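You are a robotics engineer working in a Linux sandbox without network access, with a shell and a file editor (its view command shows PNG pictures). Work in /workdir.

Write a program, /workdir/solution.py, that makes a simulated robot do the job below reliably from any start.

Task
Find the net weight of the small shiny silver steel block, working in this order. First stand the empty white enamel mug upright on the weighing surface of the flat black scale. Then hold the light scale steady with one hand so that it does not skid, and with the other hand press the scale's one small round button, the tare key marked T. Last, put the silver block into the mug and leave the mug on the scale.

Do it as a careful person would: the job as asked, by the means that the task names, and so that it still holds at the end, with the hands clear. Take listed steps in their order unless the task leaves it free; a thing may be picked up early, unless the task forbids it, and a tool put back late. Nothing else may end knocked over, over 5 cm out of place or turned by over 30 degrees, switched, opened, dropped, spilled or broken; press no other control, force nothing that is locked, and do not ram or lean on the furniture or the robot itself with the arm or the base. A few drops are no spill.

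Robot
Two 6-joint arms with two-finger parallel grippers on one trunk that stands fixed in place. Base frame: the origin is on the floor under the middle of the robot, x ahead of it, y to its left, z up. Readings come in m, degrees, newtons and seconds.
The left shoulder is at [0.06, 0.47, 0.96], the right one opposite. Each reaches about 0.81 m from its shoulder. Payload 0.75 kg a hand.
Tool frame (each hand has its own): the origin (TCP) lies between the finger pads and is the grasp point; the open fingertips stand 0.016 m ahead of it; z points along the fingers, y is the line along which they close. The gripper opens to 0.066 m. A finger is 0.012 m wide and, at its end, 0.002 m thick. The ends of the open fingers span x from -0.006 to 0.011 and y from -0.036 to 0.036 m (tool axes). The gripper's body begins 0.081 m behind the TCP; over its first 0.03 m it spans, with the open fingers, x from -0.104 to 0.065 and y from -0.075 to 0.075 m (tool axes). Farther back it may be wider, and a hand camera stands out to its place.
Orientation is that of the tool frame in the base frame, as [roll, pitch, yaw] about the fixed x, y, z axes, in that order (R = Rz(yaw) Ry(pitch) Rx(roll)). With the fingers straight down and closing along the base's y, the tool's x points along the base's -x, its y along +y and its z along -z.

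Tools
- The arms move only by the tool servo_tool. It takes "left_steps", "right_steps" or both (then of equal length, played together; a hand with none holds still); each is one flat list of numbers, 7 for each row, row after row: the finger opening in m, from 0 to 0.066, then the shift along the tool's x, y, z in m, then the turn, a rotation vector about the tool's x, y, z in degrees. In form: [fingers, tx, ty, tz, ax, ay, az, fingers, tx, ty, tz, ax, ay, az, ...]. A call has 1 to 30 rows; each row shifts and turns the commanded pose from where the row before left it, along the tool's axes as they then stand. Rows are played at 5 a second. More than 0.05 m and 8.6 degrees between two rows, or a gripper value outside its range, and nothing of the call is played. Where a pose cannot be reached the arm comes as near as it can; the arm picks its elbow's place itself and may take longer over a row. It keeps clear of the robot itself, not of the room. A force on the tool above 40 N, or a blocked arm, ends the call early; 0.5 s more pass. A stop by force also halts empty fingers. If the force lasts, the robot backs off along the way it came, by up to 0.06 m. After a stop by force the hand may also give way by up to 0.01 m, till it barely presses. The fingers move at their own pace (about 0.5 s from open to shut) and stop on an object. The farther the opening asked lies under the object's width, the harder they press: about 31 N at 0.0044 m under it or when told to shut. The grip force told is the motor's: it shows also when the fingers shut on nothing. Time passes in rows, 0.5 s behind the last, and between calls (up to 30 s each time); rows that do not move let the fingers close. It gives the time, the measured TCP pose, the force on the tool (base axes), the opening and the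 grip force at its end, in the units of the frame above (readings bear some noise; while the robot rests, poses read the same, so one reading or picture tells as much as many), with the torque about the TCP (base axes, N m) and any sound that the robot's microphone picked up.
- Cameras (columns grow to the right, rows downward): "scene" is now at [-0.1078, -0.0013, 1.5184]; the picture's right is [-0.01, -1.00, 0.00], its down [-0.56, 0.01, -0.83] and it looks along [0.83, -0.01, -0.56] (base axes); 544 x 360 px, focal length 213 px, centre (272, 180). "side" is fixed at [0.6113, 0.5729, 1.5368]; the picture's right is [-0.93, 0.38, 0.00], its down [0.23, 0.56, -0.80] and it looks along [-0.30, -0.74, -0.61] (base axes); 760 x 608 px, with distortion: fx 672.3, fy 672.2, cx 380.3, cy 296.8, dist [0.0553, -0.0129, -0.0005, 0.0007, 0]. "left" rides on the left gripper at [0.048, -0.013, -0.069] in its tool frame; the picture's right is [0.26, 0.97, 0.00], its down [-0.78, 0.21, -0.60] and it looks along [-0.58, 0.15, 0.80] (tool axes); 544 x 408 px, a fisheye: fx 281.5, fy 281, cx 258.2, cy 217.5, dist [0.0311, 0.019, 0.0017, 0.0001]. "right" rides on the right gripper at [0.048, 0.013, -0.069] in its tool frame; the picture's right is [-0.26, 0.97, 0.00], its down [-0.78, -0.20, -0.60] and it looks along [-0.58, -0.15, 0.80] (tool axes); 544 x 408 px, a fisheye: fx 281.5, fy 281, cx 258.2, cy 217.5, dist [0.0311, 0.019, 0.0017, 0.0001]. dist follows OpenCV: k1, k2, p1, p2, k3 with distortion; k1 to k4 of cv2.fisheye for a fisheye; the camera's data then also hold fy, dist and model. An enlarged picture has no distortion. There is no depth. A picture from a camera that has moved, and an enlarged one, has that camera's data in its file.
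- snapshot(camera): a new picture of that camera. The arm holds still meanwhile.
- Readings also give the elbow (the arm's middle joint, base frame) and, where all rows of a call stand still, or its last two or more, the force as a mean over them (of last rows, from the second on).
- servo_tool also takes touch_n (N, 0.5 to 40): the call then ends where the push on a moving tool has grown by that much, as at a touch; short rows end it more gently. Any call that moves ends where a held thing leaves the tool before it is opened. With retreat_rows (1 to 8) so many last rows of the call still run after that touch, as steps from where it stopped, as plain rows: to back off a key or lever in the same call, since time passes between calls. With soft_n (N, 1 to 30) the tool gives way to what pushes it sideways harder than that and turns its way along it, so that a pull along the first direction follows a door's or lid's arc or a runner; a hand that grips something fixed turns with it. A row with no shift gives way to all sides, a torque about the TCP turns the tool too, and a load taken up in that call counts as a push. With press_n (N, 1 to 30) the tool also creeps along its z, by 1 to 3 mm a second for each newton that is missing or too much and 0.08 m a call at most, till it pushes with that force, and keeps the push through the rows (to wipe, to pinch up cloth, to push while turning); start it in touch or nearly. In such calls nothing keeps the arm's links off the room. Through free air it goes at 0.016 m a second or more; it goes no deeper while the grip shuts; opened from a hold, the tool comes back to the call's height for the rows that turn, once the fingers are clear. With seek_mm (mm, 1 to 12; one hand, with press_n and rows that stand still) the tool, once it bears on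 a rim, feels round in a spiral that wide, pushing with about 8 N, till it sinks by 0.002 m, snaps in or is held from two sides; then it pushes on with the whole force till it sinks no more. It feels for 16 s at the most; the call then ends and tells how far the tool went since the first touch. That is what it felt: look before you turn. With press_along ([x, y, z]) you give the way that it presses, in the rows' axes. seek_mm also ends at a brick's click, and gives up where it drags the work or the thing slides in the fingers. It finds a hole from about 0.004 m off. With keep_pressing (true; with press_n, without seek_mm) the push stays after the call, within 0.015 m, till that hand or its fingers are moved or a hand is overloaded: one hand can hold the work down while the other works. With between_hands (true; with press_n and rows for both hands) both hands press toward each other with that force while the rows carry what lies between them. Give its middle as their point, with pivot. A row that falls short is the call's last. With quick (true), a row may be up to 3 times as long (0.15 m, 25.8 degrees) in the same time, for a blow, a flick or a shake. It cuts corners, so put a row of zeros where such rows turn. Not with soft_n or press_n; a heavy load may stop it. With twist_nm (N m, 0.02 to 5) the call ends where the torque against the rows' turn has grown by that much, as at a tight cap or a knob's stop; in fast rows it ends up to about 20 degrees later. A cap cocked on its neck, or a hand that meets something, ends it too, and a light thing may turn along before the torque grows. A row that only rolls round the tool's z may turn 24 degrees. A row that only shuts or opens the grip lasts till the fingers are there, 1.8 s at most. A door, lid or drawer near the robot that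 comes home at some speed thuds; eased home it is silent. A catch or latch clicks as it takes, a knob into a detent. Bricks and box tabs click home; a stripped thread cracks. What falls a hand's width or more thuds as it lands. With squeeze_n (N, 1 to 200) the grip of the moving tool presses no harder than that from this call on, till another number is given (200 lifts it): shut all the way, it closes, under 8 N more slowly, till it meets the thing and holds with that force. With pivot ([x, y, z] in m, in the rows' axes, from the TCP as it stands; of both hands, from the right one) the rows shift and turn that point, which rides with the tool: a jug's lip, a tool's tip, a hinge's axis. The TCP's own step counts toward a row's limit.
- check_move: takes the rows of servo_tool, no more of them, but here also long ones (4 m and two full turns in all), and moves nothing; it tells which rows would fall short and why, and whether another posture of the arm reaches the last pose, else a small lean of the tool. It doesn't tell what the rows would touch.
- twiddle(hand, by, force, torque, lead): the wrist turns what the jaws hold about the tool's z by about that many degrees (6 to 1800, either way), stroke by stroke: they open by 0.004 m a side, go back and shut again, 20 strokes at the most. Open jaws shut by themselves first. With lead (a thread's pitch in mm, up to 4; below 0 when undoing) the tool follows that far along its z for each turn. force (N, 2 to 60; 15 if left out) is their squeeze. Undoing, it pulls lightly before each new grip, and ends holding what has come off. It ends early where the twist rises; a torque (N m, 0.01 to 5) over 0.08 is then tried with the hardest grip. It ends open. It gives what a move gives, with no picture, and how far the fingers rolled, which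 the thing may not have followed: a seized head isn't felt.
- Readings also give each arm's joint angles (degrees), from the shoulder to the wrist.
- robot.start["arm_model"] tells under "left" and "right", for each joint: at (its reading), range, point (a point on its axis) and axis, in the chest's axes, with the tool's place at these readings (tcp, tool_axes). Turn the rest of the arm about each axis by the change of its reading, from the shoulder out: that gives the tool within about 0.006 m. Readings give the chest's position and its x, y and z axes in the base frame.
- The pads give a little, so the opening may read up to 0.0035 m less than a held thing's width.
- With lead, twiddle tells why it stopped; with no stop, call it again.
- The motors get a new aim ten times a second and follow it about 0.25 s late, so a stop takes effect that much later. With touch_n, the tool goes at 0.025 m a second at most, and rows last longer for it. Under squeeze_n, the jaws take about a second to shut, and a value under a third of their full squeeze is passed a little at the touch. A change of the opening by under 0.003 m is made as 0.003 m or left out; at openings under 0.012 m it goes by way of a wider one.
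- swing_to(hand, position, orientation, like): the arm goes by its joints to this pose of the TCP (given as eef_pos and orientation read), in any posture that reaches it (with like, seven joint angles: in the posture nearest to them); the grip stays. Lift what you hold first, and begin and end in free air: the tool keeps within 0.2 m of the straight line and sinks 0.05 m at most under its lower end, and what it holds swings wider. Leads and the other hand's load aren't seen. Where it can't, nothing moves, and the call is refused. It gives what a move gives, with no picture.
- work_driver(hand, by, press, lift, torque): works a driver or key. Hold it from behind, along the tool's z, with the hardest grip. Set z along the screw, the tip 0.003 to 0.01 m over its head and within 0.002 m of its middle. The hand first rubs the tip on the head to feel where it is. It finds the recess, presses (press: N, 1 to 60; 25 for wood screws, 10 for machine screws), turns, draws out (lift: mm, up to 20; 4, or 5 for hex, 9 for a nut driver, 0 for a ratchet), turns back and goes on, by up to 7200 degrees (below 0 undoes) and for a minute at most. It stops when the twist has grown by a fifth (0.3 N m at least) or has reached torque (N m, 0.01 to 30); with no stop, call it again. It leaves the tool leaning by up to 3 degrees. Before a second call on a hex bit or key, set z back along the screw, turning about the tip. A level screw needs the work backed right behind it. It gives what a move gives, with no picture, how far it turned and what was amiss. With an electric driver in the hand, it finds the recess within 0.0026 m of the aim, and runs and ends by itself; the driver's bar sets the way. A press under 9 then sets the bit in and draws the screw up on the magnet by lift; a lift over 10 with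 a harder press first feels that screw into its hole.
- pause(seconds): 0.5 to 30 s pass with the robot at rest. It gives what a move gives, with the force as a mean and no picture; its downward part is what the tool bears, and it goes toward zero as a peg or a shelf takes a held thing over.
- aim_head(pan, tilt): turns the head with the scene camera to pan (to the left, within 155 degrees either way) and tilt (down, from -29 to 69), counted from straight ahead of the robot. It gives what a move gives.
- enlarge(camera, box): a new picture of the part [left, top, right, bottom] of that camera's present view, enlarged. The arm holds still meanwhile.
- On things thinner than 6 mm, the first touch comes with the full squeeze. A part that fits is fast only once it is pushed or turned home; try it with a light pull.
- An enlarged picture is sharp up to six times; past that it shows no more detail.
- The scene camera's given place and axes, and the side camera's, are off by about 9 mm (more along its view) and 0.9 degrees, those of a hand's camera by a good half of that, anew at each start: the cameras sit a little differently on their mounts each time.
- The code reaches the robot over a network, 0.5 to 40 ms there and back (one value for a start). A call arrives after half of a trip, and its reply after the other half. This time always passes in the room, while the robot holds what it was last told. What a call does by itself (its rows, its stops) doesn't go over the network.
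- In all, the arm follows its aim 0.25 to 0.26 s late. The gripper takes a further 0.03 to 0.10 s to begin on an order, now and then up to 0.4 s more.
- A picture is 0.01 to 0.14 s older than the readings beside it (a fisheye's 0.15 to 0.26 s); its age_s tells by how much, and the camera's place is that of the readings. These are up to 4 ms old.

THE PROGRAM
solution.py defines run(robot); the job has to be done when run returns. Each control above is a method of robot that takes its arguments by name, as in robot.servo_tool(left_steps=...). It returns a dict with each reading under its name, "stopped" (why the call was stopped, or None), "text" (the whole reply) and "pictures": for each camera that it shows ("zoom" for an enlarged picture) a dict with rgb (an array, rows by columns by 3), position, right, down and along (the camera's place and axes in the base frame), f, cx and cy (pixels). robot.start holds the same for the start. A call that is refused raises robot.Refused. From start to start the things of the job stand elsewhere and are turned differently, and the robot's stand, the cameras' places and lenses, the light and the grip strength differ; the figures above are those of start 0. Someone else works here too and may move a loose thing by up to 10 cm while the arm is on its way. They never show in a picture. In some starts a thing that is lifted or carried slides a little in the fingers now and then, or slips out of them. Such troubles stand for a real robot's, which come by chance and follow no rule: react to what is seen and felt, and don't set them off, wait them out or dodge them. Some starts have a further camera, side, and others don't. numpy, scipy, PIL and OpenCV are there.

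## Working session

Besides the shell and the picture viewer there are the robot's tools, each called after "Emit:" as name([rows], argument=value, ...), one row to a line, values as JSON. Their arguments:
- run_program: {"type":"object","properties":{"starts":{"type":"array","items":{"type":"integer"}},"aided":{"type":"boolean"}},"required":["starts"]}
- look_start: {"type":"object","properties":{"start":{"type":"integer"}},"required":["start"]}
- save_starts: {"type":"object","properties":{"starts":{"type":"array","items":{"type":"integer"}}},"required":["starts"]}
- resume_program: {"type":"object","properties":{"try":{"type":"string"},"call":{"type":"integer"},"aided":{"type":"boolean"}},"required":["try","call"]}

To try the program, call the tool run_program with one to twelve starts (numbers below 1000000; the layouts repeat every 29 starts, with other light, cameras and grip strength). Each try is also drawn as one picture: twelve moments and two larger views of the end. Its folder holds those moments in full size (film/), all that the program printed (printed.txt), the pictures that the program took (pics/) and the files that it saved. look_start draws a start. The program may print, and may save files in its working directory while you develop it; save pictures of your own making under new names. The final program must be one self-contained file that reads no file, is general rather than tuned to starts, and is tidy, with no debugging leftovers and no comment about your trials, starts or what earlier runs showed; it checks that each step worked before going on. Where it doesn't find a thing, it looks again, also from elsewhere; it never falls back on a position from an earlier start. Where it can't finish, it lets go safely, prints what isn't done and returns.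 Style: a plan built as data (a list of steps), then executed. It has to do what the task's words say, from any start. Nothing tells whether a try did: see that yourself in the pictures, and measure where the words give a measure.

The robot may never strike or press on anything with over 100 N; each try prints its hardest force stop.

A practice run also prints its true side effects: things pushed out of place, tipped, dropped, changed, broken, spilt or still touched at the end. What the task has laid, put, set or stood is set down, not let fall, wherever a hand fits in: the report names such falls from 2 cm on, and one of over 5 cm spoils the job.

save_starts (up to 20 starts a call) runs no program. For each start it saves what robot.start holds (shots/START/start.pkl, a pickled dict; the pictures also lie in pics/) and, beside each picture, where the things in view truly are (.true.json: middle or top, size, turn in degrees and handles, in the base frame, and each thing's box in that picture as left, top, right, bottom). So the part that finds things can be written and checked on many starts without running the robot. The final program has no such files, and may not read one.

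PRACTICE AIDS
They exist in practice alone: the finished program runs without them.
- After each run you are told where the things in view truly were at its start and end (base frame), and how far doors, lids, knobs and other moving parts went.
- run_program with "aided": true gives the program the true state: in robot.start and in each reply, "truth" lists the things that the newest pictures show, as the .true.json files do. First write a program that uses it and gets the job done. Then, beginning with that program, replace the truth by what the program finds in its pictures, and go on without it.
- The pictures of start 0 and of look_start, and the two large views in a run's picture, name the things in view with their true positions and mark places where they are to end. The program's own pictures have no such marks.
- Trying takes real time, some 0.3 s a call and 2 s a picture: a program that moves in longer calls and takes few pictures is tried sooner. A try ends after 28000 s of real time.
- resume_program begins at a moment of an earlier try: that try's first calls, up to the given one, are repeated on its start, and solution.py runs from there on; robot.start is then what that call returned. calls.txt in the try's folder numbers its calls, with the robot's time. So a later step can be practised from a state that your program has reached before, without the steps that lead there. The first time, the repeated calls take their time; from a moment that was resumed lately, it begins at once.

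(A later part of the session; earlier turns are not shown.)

```bash
cd /workdir && for s in 4 8 9 11 12 18; do echo "== $s"; grep -E 'HANG|SHALLOW|!!|SETBACK' runs/059_start$s/notes.txt | sed -E 's/ +/ /g' | cut -c1-100; done
```

```text
== 4
 40 39.5 SHALLOW 16.8 w 0.0058 was 0.0062 stations 3
 42 40.7 HANG fwd ([0.416, -0.093, 0.946], 13) w 0.0046 tip [456.8 -78.3 984.1]
 44 42.2 HANG fwd ([0.433, -0.03, 0.946], 13) w 0.0046 tip [465.5 -3.3 987.4]
 46 44.0 HANG fwd ([0.445, 0.037, 0.961], 8) w 0.005 tip [ 468.3 76.9 1001.7]
 46 44.0 HANG width not low
 48 45.1 HANG back ([0.446, 0.044, 0.987], 14) w 0.0046 tip [ 468.8 78.6 1031.2]
 50 46.5 HANG back ([0.425, 0.007, 0.992], 14) w 0.0046 tip [ 452.2 39. 1035.3]
 52 48.0 HANG back ([0.391, -0.064, 0.994], 14) w 0.0045 tip [ 426.3 -39.5 1036.5]
 54 49.6 HANG back ([0.348, -0.11, 0.991], 14) w 0.0045 tip [ 388. -94.1 1032. ]
 56 50.7 HANG back ([0.352, -0.123, 0.984], 14) w 0.0045 tip [ 392. -106.9 1024.8]
 58 51.9 HANG back ([0.375, -0.112, 0.955], 15) w 0.0045 tip [414.5 -97.2 995.4]
 60 53.0 HANG back ([0.404, -0.105, 0.946], 14) w 0.0045 tip [443.7 -90.8 985.7]
 62 54.1 HANG back ([0.413, -0.101, 0.943], 5) w 0.0051 tip [457.4 -80.6 974.8]
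 64 55.1 HANG back ([0.413, -0.098, 0.941], 1) w 0.0054 tip [458.5 -75.8 970.8]
 66 56.0 HANG back ([0.414, -0.099, 0.94], 0) w 0.0054 tip [458.5 -75. 970.1]
 68 57.2 HANG back ([0.413, -0.098, 0.94], 0) w 0.0054 tip [457.8 -74.6 970. ]
 74 65.3 HANG end ([0.413, -0.098, 0.94], 0) w 0.0654 tip [ 248. 469.4 1137.7]
== 8
 38 42.9 SHALLOW 20.3 w 0.0047 was 0.0028 stations 2
 40 43.9 HANG fwd ([0.416, -0.143, 0.944], 15) w 0.0037 tip [ 458.8 -151.7 989.4]
 42 45.5 HANG fwd ([0.385, -0.08, 0.946], 22) w 0.0031 tip [418.8 -97.1 996.5]
 42 45.5 HANG width not low
 44 46.5 HANG back ([0.385, -0.081, 0.96], 24) w 0.0031 tip [ 417.8 -96.1 1011.6]
 46 47.9 HANG back ([0.36, -0.117, 0.956], 24) w 0.0031 tip [ 395.9 -121.8 1007.2]
 48 48.9 HANG back ([0.358, -0.12, 0.971], 24) w 0.0031 tip [ 393. -124.4 1022.3]
 50 50.0 HANG back ([0.383, -0.129, 0.957], 24) w 0.0031 tip [ 417.5 -133.6 1009. ]
 52 51.2 HANG back ([0.401, -0.136, 0.945], 21) w 0.0031 tip [ 438.7 -142.3 995.3]
 54 52.4 HANG back ([0.413, -0.142, 0.942], 6) w 0.0047 tip [ 461.5 -153.2 980.8]
 56 53.6 HANG back ([0.409, -0.14, 0.94], 0) w 0.005 tip [ 461.5 -153.5 973.5]
 62 60.9 HANG end ([0.4, -0.135, 0.94], 0) w 0.066 tip [ 248.5 -471.1 1141.6]
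== 9
 28 29.6 SETBACK the mug is not where it was
 67 74.2 SHALLOW 22.9 w 0.0047 was 0.0032 stations 3
 69 75.3 HANG fwd ([0.426, -0.137, 0.947], 23) w 0.0031 tip [ 401.2 -152.7 1001.2]
 71 76.8 HANG fwd ([0.419, -0.069, 0.948], 27) w 0.0029 tip [ 395.8 -80.5 1003.5]
 73 78.4 HANG fwd ([0.416, 0.001, 0.948], 26) w 0.003 tip [ 391.1 -4.9 1003.2]
 73 78.4 HANG width not low
 75 79.5 HANG back ([0.415, 0.001, 0.966], 27) w 0.0029 tip [ 390.9 -4.7 1022.2]
 77 80.6 HANG back ([0.423, -0.016, 0.956], 28) w 0.0029 tip [ 400. -21.6 1012.9]
 79 82.1 HANG back ([0.458, -0.074, 0.968], 27) w 0.0029 tip [ 435.6 -84.6 1024.2]
 81 83.7 HANG back ([0.488, -0.131, 0.968], 28) w 0.0029 tip [ 468.6 -145.8 1024.7]
 83 84.7 HANG back ([0.491, -0.131, 0.97], 28) w 0.0029 tip [ 471. -146.5 1026.5]
 85 85.8 HANG back ([0.467, -0.134, 0.948], 28) w 0.003 tip [ 447.5 -148.4 1004.1]
 87 86.9 HANG back ([0.446, -0.134, 0.947], 23) w 0.0031 tip [ 421.7 -150.5 1000.9]
 89 88.0 HANG back ([0.436, -0.135, 0.943], 8) w 0.0042 tip [ 398.6 -152.4 987.9]
 91 88.9 HANG back ([0.438, -0.138, 0.942], 7) w 0.0043 tip [ 400.5 -156. 986.4]
 93 90.0 HANG back ([0.445, -0.134, 0.94], 0) w 0.005 tip [ 402.5 -155.6 978. ]
 99 99.0 HANG end ([0.445, -0.134, 0.94], 0) w 0.0659 tip [ 249. -469.6 1136.5]
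== 11
 39 43.0 SHALLOW 24.7 w 0.0 was 0.0037 stations 2
 41 44.2 HANG fwd ([0.442, -0.18, 0.94], 0) w 0.0 tip [ 398.9 -176.8 1004.4]
 43 45.4 HANG fwd ([0.442, -0.18, 0.94], 0) w 0.0 tip [ 389. -160.4 1006.3]
 48 51.7 HANG end ([0.442, -0.18, 0.94], 0) w 0.0658 tip [ 247.9 -470.7 1137.6]
== 12
 39 39.8 SHALLOW 19.5 w 0.0059 was 0.0055 stations 3
 41 41.0 HANG fwd ([0.345, -0.12, 0.962], 16) w 0.0046 tip [ 380.2 -104.5 1006.4]
 43 41.9 HANG fwd ([0.355, -0.106, 0.952], 16) w 0.0046 tip [388.8 -89.6 996.2]
 45 43.5 HANG fwd ([0.397, -0.044, 0.965], 15) w 0.0046 tip [ 424.1 -17.4 1008.7]
 45 43.5 HANG width not low
 47 44.6 HANG back ([0.396, -0.043, 0.991], 15) w 0.0046 tip [ 423.5 -16.7 1034.3]
 49 46.2 HANG back ([0.338, -0.1, 0.985], 16) w 0.0046 tip [ 369.8 -78.5 1028.5]
 51 47.7 HANG back ([0.283, -0.151, 0.989], 16) w 0.0046 tip [ 317.5 -136. 1033. ]
 53 48.9 HANG back ([0.284, -0.159, 0.981], 16) w 0.0046 tip [ 319.1 -143.5 1024.3]
 55 50.0 HANG back ([0.307, -0.145, 0.951], 17) w 0.0046 tip [ 341.7 -130.3 995.6]
 56 50.8 !! servo_tool stopped in row 1 (left hand): the force on the tool passed its limit at 40 N 
 60 60.5 HANG back ([0.327, -0.127, 0.975], 16) w 0.0046 tip [ 361.4 -110. 1018.9]
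 62 61.8 HANG back ([0.345, -0.122, 0.945], 13) w 0.0048 tip [ 381.4 -105.3 986.4]
 64 62.8 HANG back ([0.338, -0.12, 0.943], 8) w 0.0051 tip [377. -99.3 981.5]
 66 63.9 HANG back ([0.334, -0.124, 0.941], 2) w 0.0055 tip [ 377.7 -101.3 975. ]
 68 64.9 HANG back ([0.334, -0.126, 0.94], 0) w 0.0057 tip [ 377.7 -102.8 972.2]
 74 73.0 HANG end ([0.334, -0.126, 0.94], 0) w 0.0658 tip [ 247.5 469.9 1137.7]
== 18
 38 43.0 SHALLOW 18.5 w 0.0061 was 0.004 stations 3
 40 44.2 HANG fwd ([0.426, -0.184, 0.955], 20) w 0.0043 tip [ 411.6 -171.4 994.4]
 42 45.5 HANG fwd ([0.414, -0.158, 0.955], 21) w 0.0043 tip [ 397.6 -150.2 995.3]
 44 47.2 HANG fwd ([0.399, -0.123, 0.955], 21) w 0.0043 tip [ 383.3 -122.6 995.2]
 44 47.2 HANG width not low
 46 48.4 HANG back ([0.399, -0.122, 0.979], 21) w 0.0043 tip [ 383.4 -122.1 1018.3]
 48 49.7 HANG back ([0.441, -0.145, 0.978], 21) w 0.0043 tip [ 424.9 -139.3 1018. ]
 50 51.3 HANG back ([0.495, -0.173, 0.977], 21) w 0.0043 tip [ 480.5 -160.2 1017.8]
 52 52.3 HANG back ([0.495, -0.172, 0.982], 21) w 0.0043 tip [ 480.3 -159.7 1022.7]
 54 53.5 HANG back ([0.471, -0.177, 0.957], 22) w 0.0043 tip [ 457.2 -164.4 998. ]
 56 54.6 HANG back ([0.444, -0.181, 0.953], 21) w 0.0043 tip [ 429.9 -169.2 993.7]
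 58 55.8 HANG back ([0.433, -0.184, 0.948], 12) w 0.005 tip [ 412.3 -172.9 985.4]
 60 56.9 HANG back ([0.438, -0.184, 0.941], 2) w 0.0058 tip [ 409.9 -171.9 974. ]
 62 57.8 HANG back ([0.439, -0.184, 0.94], 0) w 0.0061 tip [ 410.1 -171.7 970.7]
 64 58.8 HANG back ([0.44, -0.184, 0.94], 0) w 0.0061 tip [ 410.7 -171.2 970.7]
 70 66.6 HANG end ([0.44, -0.184, 0.94], 0) w 0.0659 tip [ 250.5 -469.9 1141. ]
```

```bash
cd /workdir && ./mk dev && awk 'length>120' lib.py
```

```text
1681 lib.py
```

Emit:
run_program(starts=[1091], aided=true)

```text
start 1091: the program ran to its end; ended at 371 s after 276 calls; force stops 0; side effects: none; picture: runs/060_start1091/film.png
truly, at the start (base frame, m): enamel mug middle [0.441, -0.182, 0.94], turned -120.0 degrees; parts scale pan top [0.539, 0.027, 0.918], turned 155.0 degrees; parts scale middle [0.547, 0.043, 0.909], turned 155.0 degrees; parts scale tare button middle [0.534, 0.144, 0.919], slid to -0.0 (shut 0.0, open 0.002); steel spacer block middle [0.373, 0.083, 0.907], turned -39.0 degrees; dial gauge plunger middle [0.6, -0.34, 1.054], slid to -0.0 (shut 0.0, open 0.03); tinned lug on a board middle [0.45, -0.42, 0.911], turned -90.0 degrees
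truly, at the end (base frame, m): enamel mug middle [0.541, 0.005, 0.958], turned -89.0 degrees; parts scale pan top [0.548, 0.03, 0.918], turned 156.0 degrees; parts scale middle [0.555, 0.046, 0.909], turned 156.0 degrees; parts scale tare button middle [0.541, 0.147, 0.919], slid to -0.0 (shut 0.0, open 0.002); steel spacer block middle [0.56, 0.008, 0.942], turned 139.0 degrees; powder coated bracket middle [0.39, 0.5, 0.917], turned 100.0 degrees; tinned lug on a board middle [0.45, -0.42, 0.911], turned -90.0 degrees; gummed carburetor middle [0.47, 0.6, 0.926], turned 105.0 degrees; wire splice with sleeve middle [0.45, -0.6, 0.907], turned 100.0 degrees; dial gauge plunger middle [0.6, -0.34, 1.054], slid to -0.0 (shut 0.0, open 0.03); solder spool middle [0.55, -0.453, 0.914], turned -90.0 degrees; dial gauge stand middle [0.613, -0.34, 0.995], turned -90.0 degrees; finishing rag middle [0.583, 0.314, 0.902], its own corners [[0.663, 0.278, 0.901], [0.659, 0.278, 0.903], [0.51, 0.281, 0.901], [0.507, 0.284, 0.901]], 55% lying open
truly, parts that move: parts scale tare button slides from 0 (shut) to 2 (open) mm: -0 at the start, -0 to 2 on the way, -0 at the end; dial gauge plunger slides from 0 (shut) to 30 (open) mm: -0 at the start, -0 to -0 on the way, -0 at the end; paint shaker switch turns from 0 (shut) to 50 (open) degrees: -0 at the start, -0 to -0 on the way, -0 at the end; screwdriver drawer slides from 0 (shut) to 328 (open) mm: -0 at the start, -0 to -0 on the way, -0 at the end; paint shaker cradle turns from -40 (shut) to 40 (open) degrees: -40 at the start, -40 to -40 on the way, -40 at the end; soldering station dial turns from 0 (shut) to 200 (open) degrees: 0 at the start, 0 to 0 on the way, 0 at the end; tape drawer slides from 0 (shut) to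 328 (open) mm: 0 at the start, 0 to 0 on the way, 0 at the end; ultrasonic cleaner switch turns from 0 (shut) to 50 (open) degrees: -0 at the start, -0 to -0 on the way, -0 at the end
Trying to hold the scale and press its tare key: the display shows -44 g
Done; the display shows a net weight of 140 g.
```

```bash
cd /workdir && ./nv runs/060_start1091 | head -40; ./nv runs/060_start1091 18 40 | cut -c1-140
```

```text
 11 5.4 SURVEY scale [ 35.1 -13.8 0. ] -1.5 mug [ 32.4 -14.3 -0.2] 3.0 block [ 34.7 -10.7 1.3] -0.9 end 0.8
 16 13.9 MEASURE r scale ok scale [0.3 6.1 3.1] -2.0 mug [-2.5 5.6 2.9] 3.0 block [-0.1 9.2 4.4] -0.9
 22 21.2 MEASURE r mug ok scale [0.3 6.1 3.1] -2.0 mug [ 1.8 -1.8 -6. ] 3.0 block [-0.1 9.2 4.4] -0.9
 22 21.2 plan Move 4.0 goal t0 grip t0
 22 21.2 plan pick mug 4.0 goal t0 grip t0
 29 31.6 MEASURE r mug ok scale [0.3 6.1 3.1] -2.0 mug [ 2.9 0.9 -1.7] -3.0 block [-0.1 9.2 4.4] -0.9
 30 33.1 grip r (0.044,) w 0.044 0.0 
 35 38.5 grip r (0,) w 0.0043 32.4 
 40 42.6 READ place scale head 0.90 169 off 3
 48 50.3 grip r (0.028,) w 0.028 0.0 
 57 63.8 MEASURE l scale ok scale [-1.5 -0.7 1.8] -1.3 mug [-0.9 -0.5 1.8] 2.0 block [-1.8 2.4 3.1] -0.9
 63 68.5 MEASURE l mug ok scale [ 0.7 -3.7 1.4] -1.3 mug [-1.1 -1.8 1.3] 2.0 block [ 0.3 -0.6 2.7] -0.9
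 63 68.5 plan pick mug 2.5 goal t37 grip t37
 69 73.0 MEASURE l mug ok scale [ 0.7 -3.7 1.4] -1.3 mug [ 0.8 -1.1 3.7] 2.0 block [ 0.3 -0.6 2.7] -0.9
 70 74.5 grip l (0.044,) w 0.044 0.2 
 75 79.9 grip l (0,) w 0.006 33.3 
 81 85.5 READ place scale head 1.00 104 off 2
 89 92.8 grip l (0.03,) w 0.03 0.4 
 99 99.3 SURVEY scale [ 35.6 -13.8 0. ] -1.6 mug [ 36.7 -13.1 -0.3] 6.0 block [ 34.8 -10.7 1.2] -0.9 end 4.6
104 106.9 MEASURE r scale ok scale [-0.1 6.3 2.6] -2.1 mug [1. 7. 2.3] 6.0 block [-0.8 9.4 3.8] -0.9
113 118.9 MEASURE l scale ok scale [-1.9 -0.8 1.9] -1.5 mug [-0.8 -0.2 1.6] 6.0 block [-2.7 2.2 3.2] -0.9
113 118.9 plan Tare 5.7 right True
122 131.0 MEASURE r scale ok scale [0.1 3.3 3.8] -1.9 mug [1.2 4. 3.5] 6.0 block [-0.6 6.4 5. ] -0.9
123 131.0 READ place mug hand 1.00 88 off 1
126 131.0 READ place mug head None
131 133.7 MEASURE r scale ok scale [-1.8 5.1 4.1] -1.4 mug [-0.7 5.7 3.8] 6.0 block [-2.5 8.1 5.3] -0.9
133 133.7 READ place mug head None
146 146.5 MEASURE l scale ok scale [-3.4 -0.9 -0.3] -1.8 mug [-2.3 -0.3 -0.6] 6.0 block [-4.2 2.1 1. ] -0.9
147 146.5 READ place mug hand 1.00 24 off 1
150 146.5 READ place mug head None
155 149.3 MEASURE l scale ok scale [-2.8 -0.4 0.9] -1.3 mug [-1.7 0.3 0.6] 6.0 block [-3.5 2.7 2.1] -0.9
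156 149.3 READ place mug hand None
159 149.3 READ place mug head None
161 151.2 grip l (0,) w 0.0 26.3 
165 157.1 grip r (0, 2) w 0.0505 2.3 
166 158.1 READ hold True w 0.0505 bear -15.9 scale [547. 43. 918.]
171 164.5 !! servo_tool None : click
171 164.5 READ press l True miss [ 0.8 1. -2.4] bear -1.2 F [10.0, -8.8, 12.7] scale [548. 43. 918.]
173 167.2 READ hold True w 0.0393 bear -17.1 scale [550. 44. 918.]
174 168.6 grip r (0.066,) w 0.066 0.1 
 18 20.2 nudge r miss [-1.2 -1. -0.1] sag [ 2.9 1.7 -18.4] rot [ 0.1 0.2 -0.5] F [18.0, 10.0, 7.7] w 0.066
 18 20.2 travel r[t19 r108 s0.535] [ 441.1 -201.8 1074. ] sag [ 2.9 1.7 -18.4] rot [ 0.1 0.2 -0.5]
 21 21.2 locate scale 1.00 27/180 sd 3.4
 22 21.2 locate mug 1.00 83/88 sd 0.5
 22 21.2 MEASURE r mug ok scale [0.3 6.1 3.1] -2.0 mug [ 1.8 -1.8 -6. ] 3.0 block [-0.1 9.2 4.4] -0.9
 22 21.2 plan Move 4.0 goal t0 grip t0
 22 21.2 plan pick mug 4.0 goal t0 grip t0
 25 30.6 nudge r miss [1.1 0.9 1.4] sag [ 3.3 0.9 -16.5] rot [-0.1 0.1 0.1] F [17.0, 13.2, 4.8] w 0.066
 25 30.6 travel r[t0 r-78 s0.519] [ 414.7 -187.1 1013. ] sag [ 3.3 0.9 -16.5] rot [-0.1 0.1 0.1]
 28 31.6 locate scale 1.00 68/180 sd 0.9
 29 31.6 locate mug 1.00 74/88 sd 0.2
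 29 31.6 MEASURE r mug ok scale [0.3 6.1 3.1] -2.0 mug [ 2.9 0.9 -1.7] -3.0 block [-0.1 9.2 4.4] -0.9
 30 33.1 grip r (0.044,) w 0.044 0.0 sag [ 3. 0.3 -17.2]
 31 34.2 nudge r miss [-0.1 -0.1 0.9] sag [ 1.2 -1.2 -1.3] rot [ 0.1 -0.3 0.2] F [2.9, 1.0, 6.5] w 0.044
 32 35.4 nudge r miss [-0. 1.3 -0.2] sag [ 0.7 -0.4 -1.5] rot [ 0.2 0. -0.1] F [2.3, 1.9, 6.9] w 0.044
 33 36.3 nudge r miss [ 0.3 0.4 -0.1] sag [ 0.3 0.3 -1.6] rot [-0.1 -0.1 0. ] F [3.3, 2.0, 5.4] w 0.044
 34 37.2 nudge r miss [-0.4 -0.2 -0.9] sag [-0. 0.1 -2.5] rot [-0.1 -0. -0. ] F [3.5, 4.0, 7.0] w 0.044
 35 38.5 grip r (0,) w 0.0043 32.4 sag [-0. 0.8 -2.2]
 36 39.9 nudge r miss [ 0.2 0.2 -9.9] sag [ -0.2 0.8 -25.6] rot [-0.7 0.7 0.1] F [-0.6, -0.9, -10.8] w 0.004
 37 41.0 nudge r miss [ 0.1 -1. 2. ] sag [ 1.6 -1.2 -23.8] rot [ 0. 0. -0.4] F [-1.0, -0.3, -10.5] w 0.004
 38 42.6 nudge r miss [0.1 0.5 1.8] sag [ 0.4 -2.4 -7.8] rot [ 0.3 -0. -0. ] F [-11.2, -15.9, -9.9] w 0.004
 40 42.6 locate scale 0.90 169/180 sd 1.3
 40 42.6 READ place scale head 0.90 169 off 3
```

```bash
cd /workdir && ./mk final && cmp lib.py solution.py && awk 'length>120' solution.py; python3 -m pyflakes solution.py 2>&1 | head; cp lib.py old/lib_061.py; rm -rf old/src_061; cp -r src old/src_061; diff old/lib_055.py lib.py
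```

```text
1681 lib.py
python3.13: No module named pyflakes
1137a1138
> SLID = 0.002  # fingers that have shut this much farther no longer hold their load well
1138a1140
> RIGHTING_ARC = ((0.07, 0.068), (0.045, 0.052), (0.02, 0.037), (0, 0.022))  # inward and up from a grip on the rim
1409c1411
<     def check_load(self, slack=0.002):
---
>     def check_load(self, slack=SLID):
1422c1424
<     def low_way(self, start, goal):
---
>     def low_way(self, start, goal, clearance=0.045):
1425c1427
<         height = self.bench.z + 0.045 + self.bench.kinds[name].size[2]
---
>         height = self.bench.z + clearance + self.bench.kinds[name].size[2]
1439a1442,1449
>     def righting_way(self):
>         """Stations that take back a mug that hangs by its rim, and tip it upright about the low edge of its foot."""
>         _, arm, move, origin = self.load
>         inward = ray(bearing(origin(move.grip.inverse().p) - origin(TIP)))
>         arc = [origin.shifted(along * inward + up * UP) for along, up in RIGHTING_ARC]
>         ground = self.bench.ground(np.linspace(arm.pose.p, arc[0].p, 9)).max()
>         return self.low_way(arm.pose, arc[0], ground - self.bench.z + RIGHTING_ARC[0][1]) + arc
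> 
1441,1448c1451,1458
<         """Stands the load where it came from; the mug, which may hang askew, is kept low on the way."""
<         name, arm, _, origin = self.load
<         if apart(arm.pose.p, origin.p) > 0.015:
<             if name == "mug":
<                 for station in self.low_way(arm.pose, origin):
<                     arm.nudge(station, pace=0.02)
<             else:
<                 arm.travel(backed_off(origin, 0.02), pace=0.02)
---
>         """Stands the load where it came from; the mug is kept low on the way."""
>         name, arm, move, origin = self.load
>         if name == "mug" and np.linalg.norm(arm.pose.p - origin.p) > 0.015:
>             askew = arm.width < move.width - SLID
>             for station in self.righting_way() if askew else self.low_way(arm.pose, origin):
>                 arm.nudge(station, pace=0.02)
>         elif apart(arm.pose.p, origin.p) > 0.015:
>             arm.travel(backed_off(origin, 0.02), pace=0.02)
```

Emit:
run_program(starts=[1091])

```text
start 1091: the program ran to its end; ended at 316 s after 235 calls; force stops 0; side effects: none; picture: runs/061_start1091/film.png
truly, at the start (base frame, m): enamel mug middle [0.441, -0.182, 0.94], turned -120.0 degrees; parts scale pan top [0.539, 0.027, 0.918], turned 155.0 degrees; parts scale middle [0.547, 0.043, 0.909], turned 155.0 degrees; parts scale tare button middle [0.534, 0.144, 0.919], slid to -0.0 (shut 0.0, open 0.002); steel spacer block middle [0.373, 0.083, 0.907], turned -39.0 degrees; dial gauge plunger middle [0.6, -0.34, 1.054], slid to -0.0 (shut 0.0, open 0.03); tinned lug on a board middle [0.45, -0.42, 0.911], turned -90.0 degrees
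truly, at the end (base frame, m): enamel mug middle [0.54, 0.0, 0.958], turned -97.0 degrees; parts scale pan top [0.541, 0.027, 0.918], turned 155.0 degrees; parts scale middle [0.549, 0.044, 0.909], turned 155.0 degrees; parts scale tare button middle [0.536, 0.145, 0.919], slid to -0.0 (shut 0.0, open 0.002); steel spacer block middle [0.529, 0.014, 0.929], turned 4.0 degrees; powder coated bracket middle [0.39, 0.5, 0.917], turned 100.0 degrees; tinned lug on a board middle [0.45, -0.42, 0.911], turned -90.0 degrees; gummed carburetor middle [0.47, 0.6, 0.926], turned 105.0 degrees; wire splice with sleeve middle [0.45, -0.6, 0.907], turned 100.0 degrees; dial gauge plunger middle [0.6, -0.34, 1.054], slid to -0.0 (shut 0.0, open 0.03); solder spool middle [0.55, -0.453, 0.914], turned -90.0 degrees; dial gauge stand middle [0.613, -0.34, 0.995], turned -90.0 degrees; finishing rag middle [0.583, 0.314, 0.902], its own corners [[0.663, 0.278, 0.901], [0.659, 0.278, 0.903], [0.51, 0.281, 0.901], [0.507, 0.284, 0.901]], 55% lying open
truly, parts that move: parts scale tare button slides from 0 (shut) to 2 (open) mm: -0 at the start, -0 to 1.6 on the way, -0 at the end; dial gauge plunger slides from 0 (shut) to 30 (open) mm: -0 at the start, -0 to -0 on the way, -0 at the end; paint shaker switch turns from 0 (shut) to 50 (open) degrees: -0 at the start, -0 to -0 on the way, -0 at the end; screwdriver drawer slides from 0 (shut) to 328 (open) mm: -0 at the start, -0 to -0 on the way, -0 at the end; paint shaker cradle turns from -40 (shut) to 40 (open) degrees: -40 at the start, -40 to -40 on the way, -40 at the end; soldering station dial turns from 0 (shut) to 200 (open) degrees: 0 at the start, 0 to 0 on the way, 0 at the end; tape drawer slides from 0 (shut) to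 328 (open) mm: 0 at the start, 0 to 0 on the way, 0 at the end; ultrasonic cleaner switch turns from 0 (shut) to 50 (open) degrees: -0 at the start, -0 to -0 on the way, -0 at the end
Done; the display shows a net weight of 140 g.
```

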